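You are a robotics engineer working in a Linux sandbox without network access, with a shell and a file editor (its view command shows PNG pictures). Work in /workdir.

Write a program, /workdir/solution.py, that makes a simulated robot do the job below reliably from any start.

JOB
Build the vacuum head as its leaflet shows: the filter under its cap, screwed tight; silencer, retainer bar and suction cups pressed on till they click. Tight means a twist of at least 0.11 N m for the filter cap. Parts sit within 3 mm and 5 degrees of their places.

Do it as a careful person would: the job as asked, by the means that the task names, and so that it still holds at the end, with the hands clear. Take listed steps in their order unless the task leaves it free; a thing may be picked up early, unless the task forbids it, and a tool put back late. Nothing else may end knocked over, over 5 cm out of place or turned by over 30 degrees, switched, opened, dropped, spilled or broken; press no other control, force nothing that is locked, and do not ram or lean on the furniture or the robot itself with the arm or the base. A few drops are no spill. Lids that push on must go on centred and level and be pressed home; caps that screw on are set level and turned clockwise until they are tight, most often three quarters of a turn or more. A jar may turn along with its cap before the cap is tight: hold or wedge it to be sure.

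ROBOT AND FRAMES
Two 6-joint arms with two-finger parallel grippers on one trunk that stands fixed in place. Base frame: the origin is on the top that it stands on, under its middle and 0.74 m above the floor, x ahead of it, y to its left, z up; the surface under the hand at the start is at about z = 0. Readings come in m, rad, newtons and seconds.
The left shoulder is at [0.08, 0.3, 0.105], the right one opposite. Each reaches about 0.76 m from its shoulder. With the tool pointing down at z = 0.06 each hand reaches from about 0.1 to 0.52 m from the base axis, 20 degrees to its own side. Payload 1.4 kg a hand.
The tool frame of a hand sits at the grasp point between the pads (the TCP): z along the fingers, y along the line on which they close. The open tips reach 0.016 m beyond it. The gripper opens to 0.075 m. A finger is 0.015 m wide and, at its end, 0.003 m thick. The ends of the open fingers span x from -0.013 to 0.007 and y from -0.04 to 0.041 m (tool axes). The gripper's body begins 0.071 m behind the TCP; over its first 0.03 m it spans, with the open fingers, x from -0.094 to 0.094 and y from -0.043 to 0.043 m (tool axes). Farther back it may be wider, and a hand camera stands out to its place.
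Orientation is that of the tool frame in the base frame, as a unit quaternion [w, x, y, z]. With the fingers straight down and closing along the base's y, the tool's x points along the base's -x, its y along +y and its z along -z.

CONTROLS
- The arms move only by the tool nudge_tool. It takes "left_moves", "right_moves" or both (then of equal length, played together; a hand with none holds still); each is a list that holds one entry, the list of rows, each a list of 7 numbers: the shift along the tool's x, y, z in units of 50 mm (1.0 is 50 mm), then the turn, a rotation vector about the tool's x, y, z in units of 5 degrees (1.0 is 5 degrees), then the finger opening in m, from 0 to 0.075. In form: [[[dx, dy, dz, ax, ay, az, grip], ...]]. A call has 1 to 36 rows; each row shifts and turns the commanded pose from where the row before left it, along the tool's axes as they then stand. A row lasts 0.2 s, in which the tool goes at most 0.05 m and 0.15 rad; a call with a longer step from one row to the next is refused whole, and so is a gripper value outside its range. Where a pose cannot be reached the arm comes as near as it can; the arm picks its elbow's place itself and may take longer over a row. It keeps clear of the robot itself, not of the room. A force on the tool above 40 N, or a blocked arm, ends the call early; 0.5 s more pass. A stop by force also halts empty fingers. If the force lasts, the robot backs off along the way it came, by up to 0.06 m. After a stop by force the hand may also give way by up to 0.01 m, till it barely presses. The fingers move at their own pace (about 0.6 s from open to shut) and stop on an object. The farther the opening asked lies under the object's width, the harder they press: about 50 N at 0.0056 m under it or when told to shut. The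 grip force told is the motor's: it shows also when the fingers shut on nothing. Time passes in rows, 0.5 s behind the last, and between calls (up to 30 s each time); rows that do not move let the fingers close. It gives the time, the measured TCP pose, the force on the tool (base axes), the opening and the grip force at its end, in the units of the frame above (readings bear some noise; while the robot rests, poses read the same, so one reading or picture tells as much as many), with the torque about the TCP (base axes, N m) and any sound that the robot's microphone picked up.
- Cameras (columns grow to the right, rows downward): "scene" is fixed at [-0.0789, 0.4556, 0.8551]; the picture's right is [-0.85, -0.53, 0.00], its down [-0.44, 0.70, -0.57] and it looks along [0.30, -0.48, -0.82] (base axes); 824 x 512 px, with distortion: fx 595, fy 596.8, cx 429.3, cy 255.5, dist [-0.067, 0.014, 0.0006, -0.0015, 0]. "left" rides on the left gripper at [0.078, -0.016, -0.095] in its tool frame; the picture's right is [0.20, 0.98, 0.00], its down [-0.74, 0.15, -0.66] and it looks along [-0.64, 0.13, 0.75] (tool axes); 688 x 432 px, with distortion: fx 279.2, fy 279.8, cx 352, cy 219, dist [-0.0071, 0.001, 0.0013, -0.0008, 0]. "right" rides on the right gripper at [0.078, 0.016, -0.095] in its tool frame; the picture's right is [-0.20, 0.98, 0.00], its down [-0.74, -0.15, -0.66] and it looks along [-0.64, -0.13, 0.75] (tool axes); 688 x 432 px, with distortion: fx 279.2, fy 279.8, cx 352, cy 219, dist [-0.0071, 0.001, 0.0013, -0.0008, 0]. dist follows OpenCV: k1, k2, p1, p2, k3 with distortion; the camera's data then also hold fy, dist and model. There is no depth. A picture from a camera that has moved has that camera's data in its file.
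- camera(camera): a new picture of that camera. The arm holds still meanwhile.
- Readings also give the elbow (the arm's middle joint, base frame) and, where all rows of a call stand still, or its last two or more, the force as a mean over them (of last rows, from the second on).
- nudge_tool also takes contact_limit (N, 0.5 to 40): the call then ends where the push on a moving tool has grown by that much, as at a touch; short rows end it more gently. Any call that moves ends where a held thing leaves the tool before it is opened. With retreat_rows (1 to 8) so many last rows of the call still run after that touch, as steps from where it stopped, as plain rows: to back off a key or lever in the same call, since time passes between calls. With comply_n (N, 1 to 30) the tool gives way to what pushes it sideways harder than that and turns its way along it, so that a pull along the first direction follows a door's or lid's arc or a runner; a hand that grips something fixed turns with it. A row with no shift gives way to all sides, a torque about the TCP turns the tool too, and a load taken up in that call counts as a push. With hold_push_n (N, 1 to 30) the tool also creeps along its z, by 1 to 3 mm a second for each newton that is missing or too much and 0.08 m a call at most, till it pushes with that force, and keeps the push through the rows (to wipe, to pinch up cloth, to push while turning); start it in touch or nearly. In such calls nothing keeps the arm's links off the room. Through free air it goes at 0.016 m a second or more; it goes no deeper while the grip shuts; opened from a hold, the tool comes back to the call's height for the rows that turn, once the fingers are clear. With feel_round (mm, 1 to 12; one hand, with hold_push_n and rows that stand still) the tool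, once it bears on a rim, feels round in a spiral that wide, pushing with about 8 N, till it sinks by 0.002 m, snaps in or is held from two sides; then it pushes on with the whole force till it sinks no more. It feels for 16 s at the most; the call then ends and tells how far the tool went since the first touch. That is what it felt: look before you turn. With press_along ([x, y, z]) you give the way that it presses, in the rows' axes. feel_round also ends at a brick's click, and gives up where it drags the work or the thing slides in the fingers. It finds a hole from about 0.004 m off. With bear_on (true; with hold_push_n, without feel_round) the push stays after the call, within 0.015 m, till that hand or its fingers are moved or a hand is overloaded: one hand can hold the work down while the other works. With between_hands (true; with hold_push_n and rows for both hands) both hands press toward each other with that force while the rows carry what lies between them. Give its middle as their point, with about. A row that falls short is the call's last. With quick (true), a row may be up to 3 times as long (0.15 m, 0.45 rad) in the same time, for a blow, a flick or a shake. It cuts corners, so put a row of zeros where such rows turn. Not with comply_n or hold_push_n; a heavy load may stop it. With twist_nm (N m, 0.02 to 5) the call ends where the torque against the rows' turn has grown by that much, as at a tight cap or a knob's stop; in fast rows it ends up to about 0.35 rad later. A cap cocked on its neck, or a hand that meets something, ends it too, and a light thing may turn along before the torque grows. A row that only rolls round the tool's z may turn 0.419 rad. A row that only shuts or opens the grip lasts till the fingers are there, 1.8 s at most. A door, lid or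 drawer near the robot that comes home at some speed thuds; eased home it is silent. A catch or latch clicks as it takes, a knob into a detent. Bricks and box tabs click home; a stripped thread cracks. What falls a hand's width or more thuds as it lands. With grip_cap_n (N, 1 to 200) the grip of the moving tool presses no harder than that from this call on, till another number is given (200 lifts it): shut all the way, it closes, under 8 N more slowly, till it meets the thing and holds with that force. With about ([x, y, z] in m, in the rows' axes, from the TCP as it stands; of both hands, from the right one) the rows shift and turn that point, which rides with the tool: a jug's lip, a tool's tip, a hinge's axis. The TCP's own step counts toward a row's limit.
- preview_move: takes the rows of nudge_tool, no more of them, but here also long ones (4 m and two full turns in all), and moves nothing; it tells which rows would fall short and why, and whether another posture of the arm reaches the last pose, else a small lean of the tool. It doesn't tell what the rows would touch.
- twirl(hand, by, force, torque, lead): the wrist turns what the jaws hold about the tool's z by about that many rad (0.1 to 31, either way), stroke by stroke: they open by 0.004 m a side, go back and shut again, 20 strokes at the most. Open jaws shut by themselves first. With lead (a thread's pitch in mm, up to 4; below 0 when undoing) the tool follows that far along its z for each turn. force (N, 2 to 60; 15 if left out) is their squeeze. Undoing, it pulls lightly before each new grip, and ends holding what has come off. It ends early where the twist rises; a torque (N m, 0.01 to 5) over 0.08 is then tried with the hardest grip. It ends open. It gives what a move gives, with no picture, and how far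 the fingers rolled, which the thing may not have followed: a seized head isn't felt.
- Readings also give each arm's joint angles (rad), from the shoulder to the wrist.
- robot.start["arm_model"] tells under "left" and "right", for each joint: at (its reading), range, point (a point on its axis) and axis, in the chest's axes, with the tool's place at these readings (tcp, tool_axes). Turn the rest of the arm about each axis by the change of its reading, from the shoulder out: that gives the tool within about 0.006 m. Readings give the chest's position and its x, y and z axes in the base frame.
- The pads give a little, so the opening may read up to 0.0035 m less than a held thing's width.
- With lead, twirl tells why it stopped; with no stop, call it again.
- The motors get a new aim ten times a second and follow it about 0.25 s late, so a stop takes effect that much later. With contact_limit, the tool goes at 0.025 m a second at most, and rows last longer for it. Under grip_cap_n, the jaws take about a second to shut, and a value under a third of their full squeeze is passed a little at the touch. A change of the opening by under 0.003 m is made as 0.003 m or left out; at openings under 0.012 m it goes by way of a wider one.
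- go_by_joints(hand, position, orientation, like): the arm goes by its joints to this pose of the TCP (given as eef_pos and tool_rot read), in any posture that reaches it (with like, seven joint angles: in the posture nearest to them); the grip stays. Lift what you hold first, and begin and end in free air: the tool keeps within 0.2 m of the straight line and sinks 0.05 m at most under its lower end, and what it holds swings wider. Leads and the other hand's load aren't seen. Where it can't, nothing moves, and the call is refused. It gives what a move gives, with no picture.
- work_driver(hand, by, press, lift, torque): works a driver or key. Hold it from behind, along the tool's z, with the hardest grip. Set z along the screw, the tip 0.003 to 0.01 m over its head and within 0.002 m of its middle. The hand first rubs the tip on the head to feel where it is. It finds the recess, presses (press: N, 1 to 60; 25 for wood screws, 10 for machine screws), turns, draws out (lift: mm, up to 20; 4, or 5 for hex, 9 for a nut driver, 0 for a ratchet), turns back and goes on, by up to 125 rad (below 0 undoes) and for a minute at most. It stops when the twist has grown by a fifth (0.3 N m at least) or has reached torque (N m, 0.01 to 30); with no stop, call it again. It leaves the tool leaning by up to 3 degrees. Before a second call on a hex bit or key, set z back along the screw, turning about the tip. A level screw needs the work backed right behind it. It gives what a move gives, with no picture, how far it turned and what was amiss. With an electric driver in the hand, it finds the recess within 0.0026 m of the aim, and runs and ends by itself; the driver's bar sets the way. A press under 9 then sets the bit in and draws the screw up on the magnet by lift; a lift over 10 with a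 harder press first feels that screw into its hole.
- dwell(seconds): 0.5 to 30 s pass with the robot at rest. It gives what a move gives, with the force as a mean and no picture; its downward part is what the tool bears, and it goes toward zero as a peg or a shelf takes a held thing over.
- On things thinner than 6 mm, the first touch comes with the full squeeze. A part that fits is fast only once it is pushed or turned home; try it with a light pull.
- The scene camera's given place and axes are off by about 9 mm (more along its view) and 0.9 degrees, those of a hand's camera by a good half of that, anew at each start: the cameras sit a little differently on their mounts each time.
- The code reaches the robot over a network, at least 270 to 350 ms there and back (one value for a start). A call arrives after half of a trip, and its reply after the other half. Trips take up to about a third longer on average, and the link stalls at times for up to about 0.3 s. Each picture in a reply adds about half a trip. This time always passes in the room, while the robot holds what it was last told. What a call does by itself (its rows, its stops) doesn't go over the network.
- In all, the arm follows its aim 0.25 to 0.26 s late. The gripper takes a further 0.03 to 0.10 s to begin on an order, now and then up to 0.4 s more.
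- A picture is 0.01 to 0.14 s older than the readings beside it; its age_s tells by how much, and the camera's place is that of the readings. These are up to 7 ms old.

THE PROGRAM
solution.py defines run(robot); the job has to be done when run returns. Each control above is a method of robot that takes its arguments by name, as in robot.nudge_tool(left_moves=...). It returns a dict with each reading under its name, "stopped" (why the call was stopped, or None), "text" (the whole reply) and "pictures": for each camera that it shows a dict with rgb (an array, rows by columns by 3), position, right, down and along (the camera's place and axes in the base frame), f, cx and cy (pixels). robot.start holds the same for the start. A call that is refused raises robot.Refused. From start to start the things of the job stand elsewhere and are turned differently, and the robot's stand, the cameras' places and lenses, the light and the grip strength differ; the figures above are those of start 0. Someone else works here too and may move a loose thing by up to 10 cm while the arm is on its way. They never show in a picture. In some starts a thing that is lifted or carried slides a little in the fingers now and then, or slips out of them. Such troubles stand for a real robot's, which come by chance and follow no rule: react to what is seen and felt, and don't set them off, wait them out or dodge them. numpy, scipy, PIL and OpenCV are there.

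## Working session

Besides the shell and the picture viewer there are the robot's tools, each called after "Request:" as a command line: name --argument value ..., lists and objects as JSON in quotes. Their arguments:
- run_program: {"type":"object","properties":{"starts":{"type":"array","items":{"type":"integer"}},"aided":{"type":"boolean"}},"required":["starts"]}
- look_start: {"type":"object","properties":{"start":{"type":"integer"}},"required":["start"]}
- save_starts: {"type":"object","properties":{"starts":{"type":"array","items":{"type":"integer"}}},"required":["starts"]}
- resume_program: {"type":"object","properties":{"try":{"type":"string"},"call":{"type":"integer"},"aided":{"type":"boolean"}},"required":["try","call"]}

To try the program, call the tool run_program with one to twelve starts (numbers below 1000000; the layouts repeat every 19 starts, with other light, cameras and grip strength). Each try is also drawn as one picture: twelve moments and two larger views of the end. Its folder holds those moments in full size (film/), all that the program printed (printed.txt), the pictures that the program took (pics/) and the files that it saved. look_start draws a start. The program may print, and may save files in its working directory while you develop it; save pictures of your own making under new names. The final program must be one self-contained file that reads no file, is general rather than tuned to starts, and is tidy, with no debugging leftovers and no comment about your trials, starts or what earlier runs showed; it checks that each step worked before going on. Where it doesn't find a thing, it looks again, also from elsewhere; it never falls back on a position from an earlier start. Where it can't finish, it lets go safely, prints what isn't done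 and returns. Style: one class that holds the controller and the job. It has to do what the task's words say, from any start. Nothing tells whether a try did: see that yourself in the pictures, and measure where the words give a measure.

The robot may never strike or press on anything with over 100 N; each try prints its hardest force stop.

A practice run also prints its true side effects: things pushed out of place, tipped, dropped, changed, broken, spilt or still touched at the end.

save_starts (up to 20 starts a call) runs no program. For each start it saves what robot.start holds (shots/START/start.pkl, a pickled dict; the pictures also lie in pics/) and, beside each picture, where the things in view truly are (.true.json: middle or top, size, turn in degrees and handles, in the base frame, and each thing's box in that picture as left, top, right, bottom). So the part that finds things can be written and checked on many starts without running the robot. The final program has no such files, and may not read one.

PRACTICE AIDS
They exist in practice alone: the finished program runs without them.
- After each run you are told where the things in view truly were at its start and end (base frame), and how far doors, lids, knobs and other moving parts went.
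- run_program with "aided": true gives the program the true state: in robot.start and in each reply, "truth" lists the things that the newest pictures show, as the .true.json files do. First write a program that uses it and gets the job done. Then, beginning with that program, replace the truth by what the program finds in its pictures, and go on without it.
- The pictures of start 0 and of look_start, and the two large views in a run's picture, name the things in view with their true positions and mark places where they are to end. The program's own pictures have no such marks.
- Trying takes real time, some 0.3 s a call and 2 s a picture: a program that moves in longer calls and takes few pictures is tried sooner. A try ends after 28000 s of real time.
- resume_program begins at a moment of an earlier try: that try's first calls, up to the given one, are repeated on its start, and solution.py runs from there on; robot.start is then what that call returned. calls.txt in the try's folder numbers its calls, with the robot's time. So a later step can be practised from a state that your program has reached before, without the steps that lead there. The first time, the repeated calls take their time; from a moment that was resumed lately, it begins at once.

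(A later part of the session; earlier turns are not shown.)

Request:
run_program --starts '[95,96,97,98,99,100]' --aided true

```text
start 95: the program ran to its end; ended at 198 s after 82 calls; force stops 0; side effects: none; picture: runs/022_start95/film.png
truly, at the start (base frame, m): vacuum head body middle [0.314, 0.008, 0.039], turned -6.0 degrees; cup stem middle [0.156, 0.168, 0.027], turned -162.0 degrees; cup stem middle [0.264, 0.373, 0.027], turned -146.0 degrees; cup stem middle [0.209, 0.141, 0.027], turned 53.0 degrees; air filter middle [0.166, -0.107, 0.017], turned 59.0 degrees; retainer bar middle [0.275, 0.26, 0.02], turned -90.0 degrees; suction cup middle [0.246, -0.334, 0.012], turned 97.0 degrees; suction cup middle [0.293, -0.102, 0.012], turned -73.0 degrees; suction cup middle [0.221, -0.22, 0.02], turned -141.0 degrees; suction cup middle [0.274, -0.203, 0.02], turned 91.0 degrees; filter cap middle [0.321, -0.252, 0.022], turned -3.0 degrees; silencer middle [0.354, -0.19, 0.01], turned -161.0 degrees; stem board middle [0.24, 0.26, 0.013], turned -90.0 degrees; box leaflet middle [0.571, -0.412, 0.133], turned -90.0 degrees; cup board middle [0.24, -0.22, 0.01], turned -90.0 degrees; backup pack leaflet middle [0.571, 0.452, 0.133], turned -90.0 degrees
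truly, at the end (base frame, m): vacuum head body middle [0.314, 0.008, 0.039], turned -6.0 degrees; cup stem middle [0.156, 0.168, 0.027], turned -162.0 degrees; cup stem middle [0.264, 0.373, 0.027], turned -146.0 degrees; cup stem middle [0.33, 0.185, 0.027], turned 172.0 degrees; cup stem middle [0.209, 0.141, 0.027], turned 53.0 degrees; air filter middle [0.166, -0.107, 0.017], turned 59.0 degrees; retainer bar middle [0.275, 0.26, 0.02], turned -90.0 degrees; suction cup middle [0.246, -0.334, 0.012], turned 97.0 degrees; suction cup middle [0.293, -0.102, 0.012], turned -73.0 degrees; suction cup middle [0.221, -0.22, 0.02], turned -141.0 degrees; suction cup middle [0.274, -0.203, 0.02], turned 91.0 degrees; filter cap middle [0.321, -0.252, 0.022], turned -3.0 degrees; silencer middle [0.354, -0.19, 0.01], turned -161.0 degrees; yellow t-shirt middle [0.265, 0.519, 0.011], its own corners (two of the hem, then the upper outer ends) [[0.385, 0.543, 0.013], [0.383, 0.478, 0.009], [0.297, 0.449, 0.009], [0.298, 0.592, 0.011]], the middle of its top edge [0.39, 0.522, 0.008], 27% lying open; teal t-shirt middle [0.315, -0.481, 0.011], its own corners (two of the hem, then the upper outer ends) [[0.435, -0.457, 0.013], [0.433, -0.522, 0.009], [0.347, -0.551, 0.009], [0.348, -0.408, 0.011]], the middle of its top edge [0.44, -0.478, 0.008], 28% lying open; stem board middle [0.24, 0.26, 0.013], turned -90.0 degrees

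start 96: the program ran to its end; ended at 200 s after 82 calls; force stops 0; side effects: none; picture: runs/022_start96/film.png
truly, at the start (base frame, m): vacuum head body middle [0.33, 0.077, 0.039], turned 88.0 degrees; cup stem middle [0.291, 0.451, 0.008], turned -12.0 degrees; cup stem middle [0.411, 0.381, 0.008], turned 68.0 degrees; cup stem middle [0.376, 0.229, 0.027], turned -148.0 degrees; cup stem middle [0.284, 0.26, 0.035], turned -145.0 degrees; retainer bar middle [0.325, 0.31, 0.02], turned -90.0 degrees; suction cup middle [0.298, -0.187, 0.02], turned -32.0 degrees; suction cup middle [0.382, -0.26, 0.012], turned -137.0 degrees; suction cup middle [0.276, -0.287, 0.012], turned -37.0 degrees; silencer middle [0.304, -0.028, 0.01], turned 45.0 degrees; stem board middle [0.29, 0.31, 0.013], turned -90.0 degrees; teal t-shirt middle [0.365, -0.431, 0.011], its own corners (two of the hem, then the upper outer ends) [[0.485, -0.407, 0.013], [0.483, -0.472, 0.009], [0.397, -0.501, 0.009], [0.398, -0.358, 0.011]], the middle of its top edge [0.49, -0.428, 0.008], 28% lying open; cup board middle [0.287, -0.169, 0.01], turned -90.0 degrees; box leaflet middle [0.621, -0.362, 0.133], turned -90.0 degrees; backup pack leaflet middle [0.621, 0.502, 0.133], turned -90.0 degrees; yellow t-shirt middle [0.315, 0.569, 0.011], its own corners (two of the hem, then the upper outer ends) [[0.435, 0.593, 0.013], [0.433, 0.528, 0.009], [0.347, 0.499, 0.009], [0.348, 0.642, 0.011]], the middle of its top edge [0.44, 0.572, 0.008], 27% lying open
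truly, at the end (base frame, m): vacuum head body middle [0.33, 0.077, 0.039], turned 88.0 degrees; cup stem middle [0.291, 0.451, 0.008], turned -12.0 degrees; cup stem middle [0.411, 0.381, 0.008], turned 68.0 degrees; cup stem middle [0.376, 0.229, 0.027], turned -148.0 degrees; cup stem middle [0.284, 0.26, 0.035], turned -145.0 degrees; retainer bar middle [0.325, 0.31, 0.02], turned -90.0 degrees; suction cup middle [0.298, -0.187, 0.02], turned -32.0 degrees; suction cup middle [0.382, -0.26, 0.012], turned -137.0 degrees; suction cup middle [0.276, -0.287, 0.012], turned -37.0 degrees; stem board middle [0.29, 0.31, 0.013], turned -90.0 degrees; teal t-shirt middle [0.365, -0.431, 0.011], its own corners (two of the hem, then the upper outer ends) [[0.485, -0.407, 0.013], [0.483, -0.472, 0.009], [0.397, -0.501, 0.009], [0.398, -0.358, 0.011]], the middle of its top edge [0.49, -0.428, 0.008], 28% lying open; yellow t-shirt middle [0.315, 0.569, 0.011], its own corners (two of the hem, then the upper outer ends) [[0.435, 0.593, 0.013], [0.433, 0.528, 0.009], [0.347, 0.499, 0.009], [0.348, 0.642, 0.011]], the middle of its top edge [0.44, 0.572, 0.008], 27% lying open; cup board middle [0.287, -0.169, 0.01], turned -90.0 degrees; backup pack leaflet middle [0.621, 0.502, 0.133], turned -90.0 degrees; box leaflet middle [0.621, -0.362, 0.133], turned -90.0 degrees

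start 97: the program ran to its end; ended at 199 s after 82 calls; force stops 0; side effects: none; picture: runs/022_start97/film.png
truly, at the start (base frame, m): vacuum head body middle [0.344, 0.024, 0.039], turned 167.0 degrees; cup stem middle [0.26, 0.119, 0.008], turned -3.0 degrees; cup stem middle [0.2, 0.156, 0.027], turned 12.0 degrees; cup stem middle [0.307, 0.162, 0.035], turned 63.0 degrees; cup stem middle [0.344, 0.363, 0.027], turned 179.0 degrees; air filter middle [0.288, -0.142, 0.025], turned 60.0 degrees; retainer bar middle [0.335, 0.254, 0.02], turned -90.0 degrees; suction cup middle [0.372, -0.209, 0.012], turned -24.0 degrees; suction cup middle [0.226, -0.1, 0.012], turned -180.0 degrees; suction cup middle [0.386, -0.163, 0.012], turned -78.0 degrees; suction cup middle [0.267, -0.272, 0.02], turned 161.0 degrees; filter cap middle [0.27, -0.219, 0.025], turned -151.0 degrees; silencer middle [0.348, -0.269, 0.018], turned -143.0 degrees; stem board middle [0.3, 0.254, 0.013], turned -90.0 degrees; cup board middle [0.282, -0.225, 0.01], turned -85.0 degrees; teal t-shirt middle [0.365, -0.481, 0.011], its own corners (two of the hem, then the upper outer ends) [[0.485, -0.457, 0.013], [0.483, -0.522, 0.009], [0.397, -0.551, 0.009], [0.398, -0.408, 0.011]], the middle of its top edge [0.49, -0.478, 0.008], 28% lying open
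truly, at the end (base frame, m): vacuum head body middle [0.344, 0.024, 0.039], turned 167.0 degrees; cup stem middle [0.26, 0.119, 0.008], turned -3.0 degrees; cup stem middle [0.2, 0.156, 0.027], turned 12.0 degrees; cup stem middle [0.307, 0.162, 0.035], turned 63.0 degrees; cup stem middle [0.344, 0.363, 0.027], turned 179.0 degrees; air filter middle [0.288, -0.142, 0.025], turned 60.0 degrees; retainer bar middle [0.335, 0.254, 0.02], turned -90.0 degrees; suction cup middle [0.372, -0.209, 0.012], turned -24.0 degrees; suction cup middle [0.226, -0.1, 0.012], turned -180.0 degrees; suction cup middle [0.386, -0.163, 0.012], turned -78.0 degrees; suction cup middle [0.267, -0.272, 0.02], turned 161.0 degrees; filter cap middle [0.27, -0.219, 0.025], turned -151.0 degrees; silencer middle [0.348, -0.269, 0.018], turned -143.0 degrees; yellow t-shirt middle [0.315, 0.519, 0.011], its own corners (two of the hem, then the upper outer ends) [[0.435, 0.543, 0.013], [0.433, 0.478, 0.009], [0.347, 0.449, 0.009], [0.348, 0.592, 0.011]], the middle of its top edge [0.44, 0.522, 0.008], 27% lying open; teal t-shirt middle [0.365, -0.481, 0.011], its own corners (two of the hem, then the upper outer ends) [[0.485, -0.457, 0.013], [0.483, -0.522, 0.009], [0.397, -0.551, 0.009], [0.398, -0.408, 0.011]], the middle of its top edge [0.49, -0.478, 0.008], 28% lying open; stem board middle [0.3, 0.254, 0.013], turned -90.0 degrees

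start 98: the program ran to its end; ended at 195 s after 78 calls; force stops 0; side effects: none; picture: runs/022_start98/film.png
truly, at the start (base frame, m): vacuum head body middle [0.263, 0.135, 0.039], turned 173.0 degrees; cup stem middle [0.328, 0.248, 0.027], turned 167.0 degrees; cup stem middle [0.309, 0.476, 0.027], turned 147.0 degrees; cup stem middle [0.337, 0.327, 0.008], turned 115.0 degrees; cup stem middle [0.242, 0.264, 0.035], turned -29.0 degrees; air filter middle [0.209, -0.156, 0.025], turned -80.0 degrees; retainer bar middle [0.25, 0.355, 0.02], turned -89.0 degrees; suction cup middle [0.271, -0.032, 0.02], turned 28.0 degrees; suction cup middle [0.271, -0.098, 0.02], turned -3.0 degrees; suction cup middle [0.301, -0.142, 0.02], turned 125.0 degrees; suction cup middle [0.149, -0.027, 0.012], turned -75.0 degrees; filter cap middle [0.354, -0.198, 0.017], turned 26.0 degrees; silencer middle [0.346, -0.086, 0.01], turned 20.0 degrees; teal t-shirt middle [0.315, -0.381, 0.011], its own corners (two of the hem, then the upper outer ends) [[0.435, -0.357, 0.013], [0.433, -0.422, 0.009], [0.347, -0.451, 0.009], [0.348, -0.308, 0.011]], the middle of its top edge [0.44, -0.378, 0.008], 28% lying open; box leaflet middle [0.571, -0.312, 0.133], turned -90.0 degrees; stem board middle [0.215, 0.355, 0.013], turned -89.0 degrees
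truly, at the end (base frame, m): vacuum head body middle [0.263, 0.135, 0.039], turned 173.0 degrees; cup stem middle [0.328, 0.248, 0.027], turned 167.0 degrees; cup stem middle [0.309, 0.476, 0.027], turned 147.0 degrees; cup stem middle [0.337, 0.327, 0.008], turned 115.0 degrees; cup stem middle [0.242, 0.264, 0.035], turned -29.0 degrees; air filter middle [0.209, -0.156, 0.025], turned -80.0 degrees; retainer bar middle [0.25, 0.355, 0.02], turned -89.0 degrees; suction cup middle [0.271, -0.032, 0.02], turned 28.0 degrees; suction cup middle [0.271, -0.098, 0.02], turned -3.0 degrees; suction cup middle [0.301, -0.142, 0.02], turned 125.0 degrees; suction cup middle [0.149, -0.027, 0.012], turned -75.0 degrees; filter cap middle [0.354, -0.198, 0.017], turned 26.0 degrees; silencer middle [0.346, -0.086, 0.01], turned 20.0 degrees; stem board middle [0.215, 0.355, 0.013], turned -89.0 degrees; teal t-shirt middle [0.315, -0.381, 0.011], its own corners (two of the hem, then the upper outer ends) [[0.435, -0.357, 0.013], [0.433, -0.422, 0.009], [0.347, -0.451, 0.009], [0.348, -0.308, 0.011]], the middle of its top edge [0.44, -0.378, 0.008], 28% lying open; yellow t-shirt middle [0.265, 0.619, 0.011], its own corners (two of the hem, then the upper outer ends) [[0.385, 0.643, 0.013], [0.383, 0.578, 0.009], [0.297, 0.549, 0.009], [0.298, 0.692, 0.011]], the middle of its top edge [0.39, 0.622, 0.008], 27% lying open

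start 99: the program ran to its end; ended at 195 s after 82 calls; force stops 0; side effects: none; picture: runs/022_start99/film.png
truly, at the start (base frame, m): vacuum head body middle [0.305, 0.037, 0.039], turned 135.0 degrees; cup stem middle [0.366, 0.278, 0.027], turned -96.0 degrees; cup stem middle [0.257, 0.298, 0.037], turned 90.0 degrees; cup stem middle [0.257, 0.25, 0.037], turned 90.0 degrees; cup stem middle [0.257, 0.202, 0.037], turned 90.0 degrees; air filter middle [0.356, -0.335, 0.017], turned -51.0 degrees; retainer bar middle [0.32, 0.274, 0.02], turned -90.0 degrees; suction cup middle [0.225, -0.102, 0.012], turned 32.0 degrees; suction cup middle [0.306, -0.334, 0.012], turned -98.0 degrees; suction cup middle [0.264, -0.309, 0.02], turned -92.0 degrees; filter cap middle [0.341, -0.197, 0.025], turned 160.0 degrees; silencer middle [0.305, -0.085, 0.01], turned -86.0 degrees; stem board middle [0.285, 0.274, 0.013], turned -90.0 degrees; cup board middle [0.29, -0.22, 0.01], turned -90.0 degrees; teal t-shirt middle [0.365, -0.481, 0.011], its own corners (two of the hem, then the upper outer ends) [[0.485, -0.457, 0.013], [0.483, -0.522, 0.009], [0.397, -0.551, 0.009], [0.398, -0.408, 0.011]], the middle of its top edge [0.49, -0.478, 0.008], 28% lying open; box leaflet middle [0.621, -0.412, 0.133], turned -90.0 degrees
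truly, at the end (base frame, m): vacuum head body middle [0.305, 0.037, 0.039], turned 135.0 degrees; cup stem middle [0.366, 0.278, 0.027], turned -96.0 degrees; cup stem middle [0.257, 0.298, 0.037], turned 90.0 degrees; cup stem middle [0.257, 0.25, 0.037], turned 90.0 degrees; cup stem middle [0.257, 0.202, 0.037], turned 90.0 degrees; air filter middle [0.356, -0.335, 0.017], turned -51.0 degrees; retainer bar middle [0.32, 0.274, 0.02], turned -90.0 degrees; suction cup middle [0.296, -0.195, 0.02], turned 96.0 degrees; suction cup middle [0.225, -0.102, 0.012], turned 32.0 degrees; suction cup middle [0.306, -0.334, 0.012], turned -98.0 degrees; suction cup middle [0.264, -0.309, 0.02], turned -92.0 degrees; filter cap middle [0.341, -0.197, 0.025], turned 160.0 degrees; silencer middle [0.305, -0.085, 0.01], turned -86.0 degrees; yellow t-shirt middle [0.315, 0.519, 0.011], its own corners (two of the hem, then the upper outer ends) [[0.435, 0.543, 0.013], [0.433, 0.478, 0.009], [0.347, 0.449, 0.009], [0.348, 0.592, 0.011]], the middle of its top edge [0.44, 0.522, 0.008], 27% lying open; teal t-shirt middle [0.365, -0.481, 0.011], its own corners (two of the hem, then the upper outer ends) [[0.485, -0.457, 0.013], [0.483, -0.522, 0.009], [0.397, -0.551, 0.009], [0.398, -0.408, 0.011]], the middle of its top edge [0.49, -0.478, 0.008], 28% lying open; stem board middle [0.285, 0.274, 0.013], turned -90.0 degrees

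start 100: the program ran to its end; ended at 194 s after 82 calls; force stops 0; side effects: none; picture: runs/022_start100/film.png
truly, at the start (base frame, m): vacuum head body middle [0.314, 0.12, 0.039], turned -84.0 degrees; cup stem middle [0.329, 0.478, 0.027], turned 21.0 degrees; cup stem middle [0.216, 0.241, 0.027], turned 99.0 degrees; cup stem middle [0.326, 0.24, 0.027], turned 88.0 degrees; cup stem middle [0.323, 0.389, 0.025], turned 91.0 degrees; air filter middle [0.28, -0.031, 0.025], turned -116.0 degrees; retainer bar middle [0.345, 0.364, 0.02], turned -99.0 degrees; suction cup middle [0.337, -0.002, 0.012], turned -58.0 degrees; suction cup middle [0.207, -0.006, 0.012], turned 44.0 degrees; suction cup middle [0.38, -0.049, 0.012], turned 168.0 degrees; suction cup middle [0.279, -0.147, 0.02], turned 1.0 degrees; filter cap middle [0.353, -0.253, 0.016], turned -66.0 degrees; silencer middle [0.279, -0.275, 0.01], turned 84.0 degrees; teal t-shirt middle [0.365, -0.381, 0.011], its own corners (two of the hem, then the upper outer ends) [[0.485, -0.357, 0.013], [0.483, -0.422, 0.009], [0.397, -0.451, 0.009], [0.398, -0.308, 0.011]], the middle of its top edge [0.49, -0.378, 0.008], 28% lying open; stem board middle [0.309, 0.368, 0.013], turned -97.0 degrees; box leaflet middle [0.621, -0.312, 0.133], turned -90.0 degrees
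truly, at the end (base frame, m): vacuum head body middle [0.314, 0.12, 0.039], turned -84.0 degrees; cup stem middle [0.329, 0.478, 0.027], turned 21.0 degrees; cup stem middle [0.216, 0.241, 0.027], turned 99.0 degrees; cup stem middle [0.326, 0.24, 0.027], turned 88.0 degrees; cup stem middle [0.323, 0.389, 0.025], turned 91.0 degrees; air filter middle [0.28, -0.031, 0.025], turned -116.0 degrees; retainer bar middle [0.345, 0.364, 0.02], turned -99.0 degrees; suction cup middle [0.337, -0.002, 0.012], turned -58.0 degrees; suction cup middle [0.207, -0.006, 0.012], turned 44.0 degrees; suction cup middle [0.38, -0.049, 0.012], turned 168.0 degrees; suction cup middle [0.279, -0.147, 0.02], turned 1.0 degrees; filter cap middle [0.353, -0.253, 0.016], turned -66.0 degrees; silencer middle [0.279, -0.275, 0.01], turned 84.0 degrees; stem board middle [0.309, 0.368, 0.013], turned -97.0 degrees; teal t-shirt middle [0.365, -0.381, 0.011], its own corners (two of the hem, then the upper outer ends) [[0.485, -0.357, 0.013], [0.483, -0.422, 0.009], [0.397, -0.451, 0.009], [0.398, -0.308, 0.011]], the middle of its top edge [0.49, -0.378, 0.008], 28% lying open; yellow t-shirt middle [0.315, 0.619, 0.011], its own corners (two of the hem, then the upper outer ends) [[0.435, 0.643, 0.013], [0.433, 0.578, 0.009], [0.347, 0.549, 0.009], [0.348, 0.692, 0.011]], the middle of its top edge [0.44, 0.622, 0.008], 27% lying open
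```

```bash
cd /workdir; tail -n 3 runs/022*/out.txt
```

```text
==> runs/022_start100/out.txt <==
survey True 38 27 t 194.0 cpu 19.909117959
calls 82

==> runs/022_start95/out.txt <==
survey True 38 24 t 197.6 cpu 22.208512378
calls 82

==> runs/022_start96/out.txt <==
survey True 38 26 t 199.8 cpu 22.508533624
calls 82

==> runs/022_start97/out.txt <==
survey True 38 27 t 199.3 cpu 22.170263687
calls 82

==> runs/022_start98/out.txt <==
survey True 36 24 t 194.9 cpu 20.503484013
calls 78

==> runs/022_start99/out.txt <==
survey True 38 26 t 195.0 cpu 21.498985964
calls 82
```

Request:
run_program --starts '[101,102,103,104,105,106,107]' --aided true

```text
start 101: the program ran to its end; ended at 194 s after 80 calls; force stops 0; side effects: none; picture: runs/023_start101/film.png
truly, at the start (base frame, m): vacuum head body middle [0.266, 0.051, 0.039], turned -16.0 degrees; cup stem middle [0.326, 0.379, 0.027], turned 101.0 degrees; cup stem middle [0.283, 0.297, 0.035], turned 16.0 degrees; cup stem middle [0.371, 0.257, 0.027], turned 165.0 degrees; air filter middle [0.346, -0.159, 0.025], turned 90.0 degrees; retainer bar middle [0.325, 0.26, 0.02], turned -90.0 degrees; suction cup middle [0.287, -0.155, 0.02], turned -168.0 degrees; suction cup middle [0.231, -0.127, 0.02], turned -105.0 degrees; suction cup middle [0.359, -0.329, 0.012], turned -4.0 degrees; suction cup middle [0.38, -0.205, 0.012], turned 59.0 degrees; filter cap middle [0.26, -0.259, 0.024], turned 90.0 degrees; silencer middle [0.322, -0.081, 0.01], turned -38.0 degrees; stem board middle [0.29, 0.26, 0.013], turned -90.0 degrees; cup board middle [0.29, -0.22, 0.01], turned -90.0 degrees; teal t-shirt middle [0.365, -0.481, 0.011], its own corners (two of the hem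, then the upper outer ends) [[0.485, -0.457, 0.013], [0.483, -0.522, 0.009], [0.397, -0.551, 0.009], [0.398, -0.408, 0.011]], the middle of its top edge [0.49, -0.478, 0.008], 28% lying open; box leaflet middle [0.621, -0.412, 0.133], turned -90.0 degrees
truly, at the end (base frame, m): vacuum head body middle [0.266, 0.051, 0.039], turned -16.0 degrees; cup stem middle [0.284, 0.183, 0.035], turned 7.0 degrees; cup stem middle [0.283, 0.297, 0.035], turned 16.0 degrees; air filter middle [0.346, -0.159, 0.025], turned 90.0 degrees; retainer bar middle [0.325, 0.26, 0.02], turned -90.0 degrees; suction cup middle [0.287, -0.155, 0.02], turned -168.0 degrees; suction cup middle [0.231, -0.127, 0.02], turned -105.0 degrees; suction cup middle [0.359, -0.329, 0.012], turned -4.0 degrees; suction cup middle [0.38, -0.205, 0.012], turned 59.0 degrees; filter cap middle [0.26, -0.259, 0.024], turned 90.0 degrees; silencer middle [0.322, -0.081, 0.01], turned -38.0 degrees; yellow t-shirt middle [0.315, 0.519, 0.011], its own corners (two of the hem, then the upper outer ends) [[0.435, 0.543, 0.013], [0.433, 0.478, 0.009], [0.347, 0.449, 0.009], [0.348, 0.592, 0.011]], the middle of its top edge [0.44, 0.522, 0.008], 27% lying open; teal t-shirt middle [0.365, -0.481, 0.011], its own corners (two of the hem, then the upper outer ends) [[0.485, -0.457, 0.013], [0.483, -0.522, 0.009], [0.397, -0.551, 0.009], [0.398, -0.408, 0.011]], the middle of its top edge [0.49, -0.478, 0.008], 28% lying open; stem board middle [0.29, 0.26, 0.013], turned -90.0 degrees; cup board middle [0.29, -0.22, 0.01], turned -90.0 degrees; box leaflet middle [0.621, -0.412, 0.133], turned -90.0 degrees

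start 102: the program ran to its end; ended at 198 s after 80 calls; force stops 0; side effects: none; picture: runs/023_start102/film.png
truly, at the start (base frame, m): vacuum head body middle [0.266, -0.074, 0.039], turned -96.0 degrees; cup stem middle [0.365, 0.104, 0.027], turned 26.0 degrees; cup stem middle [0.21, 0.056, 0.027], turned -76.0 degrees; cup stem middle [0.258, 0.272, 0.027], turned 112.0 degrees; cup stem middle [0.28, 0.173, 0.035], turned -50.0 degrees; air filter middle [0.256, -0.201, 0.017], turned 20.0 degrees; retainer bar middle [0.314, 0.167, 0.02], turned -86.0 degrees; suction cup middle [0.302, -0.199, 0.012], turned -56.0 degrees; suction cup middle [0.372, -0.41, 0.012], turned -94.0 degrees; suction cup middle [0.314, -0.328, 0.02], turned 8.0 degrees; suction cup middle [0.257, -0.28, 0.02], turned -39.0 degrees; filter cap middle [0.395, -0.331, 0.021], turned 10.0 degrees; silencer middle [0.347, -0.262, 0.018], turned -176.0 degrees; cup board middle [0.29, -0.32, 0.01], turned -90.0 degrees; yellow t-shirt middle [0.315, 0.419, 0.011], its own corners (two of the hem, then the upper outer ends) [[0.435, 0.443, 0.013], [0.433, 0.378, 0.009], [0.347, 0.349, 0.009], [0.348, 0.492, 0.011]], the middle of its top edge [0.44, 0.422, 0.008], 27% lying open; stem board middle [0.279, 0.165, 0.013], turned -86.0 degrees
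truly, at the end (base frame, m): vacuum head body middle [0.266, -0.074, 0.039], turned -96.0 degrees; cup stem middle [0.365, 0.104, 0.027], turned 26.0 degrees; cup stem middle [0.21, 0.056, 0.027], turned -76.0 degrees; cup stem middle [0.258, 0.272, 0.027], turned 112.0 degrees; cup stem middle [0.28, 0.173, 0.035], turned -50.0 degrees; air filter middle [0.256, -0.201, 0.017], turned 20.0 degrees; retainer bar middle [0.314, 0.167, 0.02], turned -86.0 degrees; suction cup middle [0.302, -0.199, 0.012], turned -56.0 degrees; suction cup middle [0.372, -0.41, 0.012], turned -94.0 degrees; suction cup middle [0.314, -0.328, 0.02], turned 8.0 degrees; suction cup middle [0.257, -0.28, 0.02], turned -39.0 degrees; filter cap middle [0.395, -0.331, 0.021], turned 10.0 degrees; silencer middle [0.347, -0.262, 0.018], turned -176.0 degrees; yellow t-shirt middle [0.315, 0.419, 0.011], its own corners (two of the hem, then the upper outer ends) [[0.435, 0.443, 0.013], [0.433, 0.378, 0.009], [0.347, 0.349, 0.009], [0.348, 0.492, 0.011]], the middle of its top edge [0.44, 0.422, 0.008], 27% lying open; cup board middle [0.29, -0.32, 0.01], turned -90.0 degrees; teal t-shirt middle [0.365, -0.581, 0.011], its own corners (two of the hem, then the upper outer ends) [[0.485, -0.557, 0.013], [0.483, -0.622, 0.009], [0.397, -0.651, 0.009], [0.398, -0.508, 0.011]], the middle of its top edge [0.49, -0.578, 0.008], 28% lying open

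start 103: the program ran to its end; ended at 197 s after 82 calls; force stops 0; side effects: none; picture: runs/023_start103/film.png
truly, at the start (base frame, m): vacuum head body middle [0.373, 0.018, 0.039], turned -71.0 degrees; cup stem middle [0.382, 0.366, 0.027], turned 13.0 degrees; cup stem middle [0.347, 0.169, 0.027], turned 148.0 degrees; cup stem middle [0.368, 0.214, 0.027], turned -77.0 degrees; cup stem middle [0.283, 0.183, 0.035], turned -12.0 degrees; air filter middle [0.283, -0.087, 0.009], turned 180.0 degrees; retainer bar middle [0.336, 0.264, 0.02], turned -110.0 degrees; suction cup middle [0.263, -0.28, 0.02], turned 17.0 degrees; suction cup middle [0.335, -0.337, 0.012], turned -3.0 degrees; suction cup middle [0.262, -0.244, 0.02], turned 90.0 degrees; suction cup middle [0.286, -0.337, 0.012], turned -179.0 degrees; filter cap middle [0.391, -0.232, 0.021], turned -14.0 degrees; silencer middle [0.386, -0.201, 0.01], turned 124.0 degrees; stem board middle [0.303, 0.276, 0.013], turned -110.0 degrees; cup board middle [0.29, -0.22, 0.01], turned -90.0 degrees; teal t-shirt middle [0.365, -0.481, 0.011], its own corners (two of the hem, then the upper outer ends) [[0.485, -0.457, 0.013], [0.483, -0.522, 0.009], [0.397, -0.551, 0.009], [0.398, -0.408, 0.011]], the middle of its top edge [0.49, -0.478, 0.008], 28% lying open
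truly, at the end (base frame, m): vacuum head body middle [0.373, 0.018, 0.039], turned -71.0 degrees; cup stem middle [0.382, 0.366, 0.027], turned 13.0 degrees; cup stem middle [0.347, 0.169, 0.027], turned 148.0 degrees; cup stem middle [0.368, 0.214, 0.027], turned -77.0 degrees; cup stem middle [0.283, 0.183, 0.035], turned -12.0 degrees; air filter middle [0.283, -0.087, 0.009], turned 180.0 degrees; retainer bar middle [0.336, 0.264, 0.02], turned -110.0 degrees; suction cup middle [0.263, -0.28, 0.02], turned 17.0 degrees; suction cup middle [0.335, -0.337, 0.012], turned -3.0 degrees; suction cup middle [0.262, -0.244, 0.02], turned 90.0 degrees; suction cup middle [0.286, -0.337, 0.012], turned -179.0 degrees; filter cap middle [0.391, -0.232, 0.021], turned -14.0 degrees; silencer middle [0.386, -0.201, 0.01], turned 124.0 degrees; yellow t-shirt middle [0.315, 0.519, 0.011], its own corners (two of the hem, then the upper outer ends) [[0.435, 0.543, 0.013], [0.433, 0.478, 0.009], [0.347, 0.449, 0.009], [0.348, 0.592, 0.011]], the middle of its top edge [0.44, 0.522, 0.008], 27% lying open; teal t-shirt middle [0.365, -0.481, 0.011], its own corners (two of the hem, then the upper outer ends) [[0.485, -0.457, 0.013], [0.483, -0.522, 0.009], [0.397, -0.551, 0.009], [0.398, -0.408, 0.011]], the middle of its top edge [0.49, -0.478, 0.008], 28% lying open; stem board middle [0.303, 0.276, 0.013], turned -110.0 degrees

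start 104: the program ran to its end; ended at 192 s after 82 calls; force stops 0; side effects: none; picture: runs/023_start104/film.png
truly, at the start (base frame, m): vacuum head body middle [0.353, 0.009, 0.039], turned 172.0 degrees; cup stem middle [0.354, 0.282, 0.027], turned -141.0 degrees; cup stem middle [0.303, 0.376, 0.027], turned -2.0 degrees; cup stem middle [0.357, 0.236, 0.027], turned -68.0 degrees; cup stem middle [0.335, 0.353, 0.035], turned 25.0 degrees; air filter middle [0.371, -0.107, 0.017], turned 161.0 degrees; retainer bar middle [0.314, 0.254, 0.02], turned -88.0 degrees; suction cup middle [0.293, -0.192, 0.02], turned 113.0 degrees; suction cup middle [0.31, -0.094, 0.01], turned -111.0 degrees; suction cup middle [0.259, -0.341, 0.012], turned 77.0 degrees; suction cup middle [0.403, -0.151, 0.012], turned 119.0 degrees; filter cap middle [0.387, -0.25, 0.016], turned -80.0 degrees; silencer middle [0.339, -0.336, 0.01], turned -95.0 degrees; stem board middle [0.279, 0.252, 0.013], turned -88.0 degrees; cup board middle [0.29, -0.22, 0.01], turned -90.0 degrees; teal t-shirt middle [0.365, -0.481, 0.011], its own corners (two of the hem, then the upper outer ends) [[0.485, -0.457, 0.013], [0.483, -0.522, 0.009], [0.397, -0.551, 0.009], [0.398, -0.408, 0.011]], the middle of its top edge [0.49, -0.478, 0.008], 28% lying open
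truly, at the end (base frame, m): vacuum head body middle [0.353, 0.009, 0.039], turned 172.0 degrees; cup stem middle [0.354, 0.282, 0.027], turned -141.0 degrees; cup stem middle [0.357, 0.236, 0.027], turned -68.0 degrees; air filter middle [0.371, -0.107, 0.017], turned 161.0 degrees; retainer bar middle [0.314, 0.254, 0.02], turned -88.0 degrees; suction cup middle [0.293, -0.192, 0.02], turned 113.0 degrees; suction cup middle [0.31, -0.094, 0.01], turned -111.0 degrees; suction cup middle [0.259, -0.341, 0.012], turned 77.0 degrees; suction cup middle [0.403, -0.151, 0.012], turned 119.0 degrees; filter cap middle [0.387, -0.25, 0.016], turned -80.0 degrees; silencer middle [0.339, -0.336, 0.01], turned -95.0 degrees; yellow t-shirt middle [0.315, 0.519, 0.011], its own corners (two of the hem, then the upper outer ends) [[0.435, 0.543, 0.013], [0.433, 0.478, 0.009], [0.347, 0.449, 0.009], [0.348, 0.592, 0.011]], the middle of its top edge [0.44, 0.522, 0.008], 27% lying open; teal t-shirt middle [0.365, -0.481, 0.011], its own corners (two of the hem, then the upper outer ends) [[0.485, -0.457, 0.013], [0.483, -0.522, 0.009], [0.397, -0.551, 0.009], [0.398, -0.408, 0.011]], the middle of its top edge [0.49, -0.478, 0.008], 28% lying open; stem board middle [0.279, 0.252, 0.013], turned -88.0 degrees; cup board middle [0.29, -0.22, 0.01], turned -90.0 degrees; box leaflet middle [0.621, -0.412, 0.133], turned -90.0 degrees

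start 105: the program ran to its end; ended at 195 s after 82 calls; force stops 0; side effects: none; picture: runs/023_start105/film.png
truly, at the start (base frame, m): vacuum head body middle [0.346, 0.015, 0.039], turned -18.0 degrees; cup stem middle [0.198, 0.167, 0.027], turned -159.0 degrees; cup stem middle [0.327, 0.345, 0.02], turned 56.0 degrees; cup stem middle [0.351, 0.137, 0.008], turned -126.0 degrees; cup stem middle [0.295, 0.397, 0.008], turned -12.0 degrees; air filter middle [0.378, -0.321, 0.017], turned 113.0 degrees; retainer bar middle [0.32, 0.258, 0.02], turned -96.0 degrees; suction cup middle [0.323, -0.219, 0.02], turned 41.0 degrees; suction cup middle [0.266, -0.31, 0.02], turned -117.0 degrees; suction cup middle [0.361, -0.08, 0.012], turned -137.0 degrees; filter cap middle [0.418, -0.245, 0.017], turned -16.0 degrees; silencer middle [0.216, -0.101, 0.01], turned 82.0 degrees; stem board middle [0.285, 0.262, 0.013], turned -96.0 degrees; cup board middle [0.29, -0.22, 0.01], turned -90.0 degrees; teal t-shirt middle [0.365, -0.481, 0.011], its own corners (two of the hem, then the upper outer ends) [[0.485, -0.457, 0.013], [0.483, -0.522, 0.009], [0.397, -0.551, 0.009], [0.398, -0.408, 0.011]], the middle of its top edge [0.49, -0.478, 0.008], 28% lying open; box leaflet middle [0.621, -0.412, 0.133], turned -90.0 degrees
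truly, at the end (base frame, m): vacuum head body middle [0.346, 0.015, 0.039], turned -18.0 degrees; cup stem middle [0.198, 0.167, 0.027], turned -159.0 degrees; cup stem middle [0.327, 0.345, 0.02], turned 56.0 degrees; cup stem middle [0.351, 0.137, 0.008], turned -126.0 degrees; cup stem middle [0.295, 0.397, 0.008], turned -12.0 degrees; air filter middle [0.378, -0.321, 0.017], turned 113.0 degrees; retainer bar middle [0.32, 0.258, 0.02], turned -96.0 degrees; suction cup middle [0.323, -0.219, 0.02], turned 41.0 degrees; suction cup middle [0.278, -0.144, 0.02], turned -148.0 degrees; suction cup middle [0.266, -0.31, 0.02], turned -117.0 degrees; filter cap middle [0.418, -0.245, 0.017], turned -16.0 degrees; silencer middle [0.216, -0.101, 0.01], turned 82.0 degrees; yellow t-shirt middle [0.315, 0.519, 0.011], its own corners (two of the hem, then the upper outer ends) [[0.435, 0.543, 0.013], [0.433, 0.478, 0.009], [0.347, 0.449, 0.009], [0.348, 0.592, 0.011]], the middle of its top edge [0.44, 0.522, 0.008], 27% lying open; teal t-shirt middle [0.365, -0.481, 0.011], its own corners (two of the hem, then the upper outer ends) [[0.485, -0.457, 0.013], [0.483, -0.522, 0.009], [0.397, -0.551, 0.009], [0.398, -0.408, 0.011]], the middle of its top edge [0.49, -0.478, 0.008], 28% lying open; stem board middle [0.285, 0.262, 0.013], turned -96.0 degrees; cup board middle [0.29, -0.22, 0.01], turned -90.0 degrees

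start 106: the program ran to its end; ended at 200 s after 82 calls; force stops 0; side effects: none; picture: runs/023_start106/film.png
truly, at the start (base frame, m): vacuum head body middle [0.369, 0.054, 0.039], turned 14.0 degrees; cup stem middle [0.305, 0.336, 0.026], turned -104.0 degrees; cup stem middle [0.358, 0.206, 0.027], turned 84.0 degrees; cup stem middle [0.261, 0.288, 0.037], turned 85.0 degrees; cup stem middle [0.318, 0.214, 0.035], turned 117.0 degrees; air filter middle [0.255, -0.205, 0.025], turned -26.0 degrees; retainer bar middle [0.327, 0.305, 0.02], turned -97.0 degrees; suction cup middle [0.373, -0.215, 0.012], turned 150.0 degrees; suction cup middle [0.38, -0.079, 0.012], turned 15.0 degrees; suction cup middle [0.442, -0.291, 0.012], turned 82.0 degrees; suction cup middle [0.262, -0.242, 0.02], turned 90.0 degrees; filter cap middle [0.322, -0.17, 0.029], turned 90.0 degrees; silencer middle [0.343, -0.317, 0.01], turned 121.0 degrees; stem board middle [0.291, 0.309, 0.013], turned -95.0 degrees; teal t-shirt middle [0.365, -0.431, 0.011], its own corners (two of the hem, then the upper outer ends) [[0.485, -0.407, 0.013], [0.483, -0.472, 0.009], [0.397, -0.501, 0.009], [0.398, -0.358, 0.011]], the middle of its top edge [0.49, -0.428, 0.008], 28% lying open; cup board middle [0.29, -0.17, 0.01], turned -90.0 degrees
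truly, at the end (base frame, m): vacuum head body middle [0.369, 0.054, 0.039], turned 14.0 degrees; cup stem middle [0.305, 0.336, 0.026], turned -104.0 degrees; cup stem middle [0.358, 0.206, 0.027], turned 84.0 degrees; cup stem middle [0.261, 0.288, 0.037], turned 85.0 degrees; cup stem middle [0.318, 0.214, 0.035], turned 117.0 degrees; air filter middle [0.255, -0.205, 0.025], turned -26.0 degrees; retainer bar middle [0.327, 0.305, 0.02], turned -97.0 degrees; suction cup middle [0.373, -0.215, 0.012], turned 150.0 degrees; suction cup middle [0.442, -0.291, 0.012], turned 82.0 degrees; suction cup middle [0.262, -0.242, 0.02], turned 90.0 degrees; filter cap middle [0.322, -0.17, 0.029], turned 90.0 degrees; silencer middle [0.343, -0.317, 0.01], turned 121.0 degrees; stem board middle [0.291, 0.309, 0.013], turned -95.0 degrees; teal t-shirt middle [0.365, -0.431, 0.011], its own corners (two of the hem, then the upper outer ends) [[0.485, -0.407, 0.013], [0.483, -0.472, 0.009], [0.397, -0.501, 0.009], [0.398, -0.358, 0.011]], the middle of its top edge [0.49, -0.428, 0.008], 28% lying open; yellow t-shirt middle [0.315, 0.569, 0.011], its own corners (two of the hem, then the upper outer ends) [[0.435, 0.593, 0.013], [0.433, 0.528, 0.009], [0.347, 0.499, 0.009], [0.348, 0.642, 0.011]], the middle of its top edge [0.44, 0.572, 0.008], 27% lying open; cup board middle [0.29, -0.17, 0.01], turned -90.0 degrees

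start 107: the program ran to its end; ended at 189 s after 76 calls; force stops 0; side effects: none; picture: runs/023_start107/film.png
truly, at the start (base frame, m): vacuum head body middle [0.232, -0.091, 0.039], turned 0.0 degrees; cup stem middle [0.295, 0.257, 0.037], turned 57.0 degrees; cup stem middle [0.311, 0.206, 0.026], turned -93.0 degrees; cup stem middle [0.243, 0.176, 0.037], turned 57.0 degrees; cup stem middle [0.171, 0.05, 0.008], turned 139.0 degrees; air filter middle [0.276, -0.297, 0.025], turned 90.0 degrees; retainer bar middle [0.31, 0.161, 0.02], turned -126.0 degrees; suction cup middle [0.203, -0.201, 0.012], turned 67.0 degrees; suction cup middle [0.228, -0.441, 0.012], turned 80.0 degrees; suction cup middle [0.246, -0.222, 0.02], turned 87.0 degrees; suction cup middle [0.208, -0.332, 0.02], turned 111.0 degrees; filter cap middle [0.335, -0.334, 0.016], turned 13.0 degrees; silencer middle [0.345, -0.244, 0.01], turned -13.0 degrees; backup pack leaflet middle [0.571, 0.352, 0.133], turned -90.0 degrees; cup board middle [0.24, -0.32, 0.01], turned -90.0 degrees; stem board middle [0.279, 0.181, 0.013], turned -123.0 degrees
truly, at the end (base frame, m): vacuum head body middle [0.232, -0.091, 0.039], turned 0.0 degrees; cup stem middle [0.243, 0.176, 0.037], turned 57.0 degrees; cup stem middle [0.171, 0.05, 0.008], turned 139.0 degrees; air filter middle [0.276, -0.297, 0.025], turned 90.0 degrees; retainer bar middle [0.31, 0.161, 0.02], turned -126.0 degrees; suction cup middle [0.203, -0.201, 0.012], turned 67.0 degrees; suction cup middle [0.228, -0.441, 0.012], turned 80.0 degrees; suction cup middle [0.246, -0.222, 0.02], turned 87.0 degrees; suction cup middle [0.208, -0.332, 0.02], turned 111.0 degrees; filter cap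 middle [0.335, -0.334, 0.016], turned 13.0 degrees; silencer middle [0.345, -0.244, 0.01], turned -13.0 degrees; yellow t-shirt middle [0.265, 0.419, 0.011], its own corners (two of the hem, then the upper outer ends) [[0.385, 0.443, 0.013], [0.383, 0.378, 0.009], [0.297, 0.349, 0.009], [0.298, 0.492, 0.011]], the middle of its top edge [0.39, 0.422, 0.008], 27% lying open; cup board middle [0.24, -0.32, 0.01], turned -90.0 degrees; teal t-shirt middle [0.315, -0.581, 0.011], its own corners (two of the hem, then the upper outer ends) [[0.435, -0.557, 0.013], [0.433, -0.622, 0.009], [0.347, -0.651, 0.009], [0.348, -0.508, 0.011]], the middle of its top edge [0.44, -0.578, 0.008], 28% lying open; stem board middle [0.279, 0.181, 0.013], turned -123.0 degrees; backup pack leaflet middle [0.571, 0.352, 0.133], turned -90.0 degrees
```

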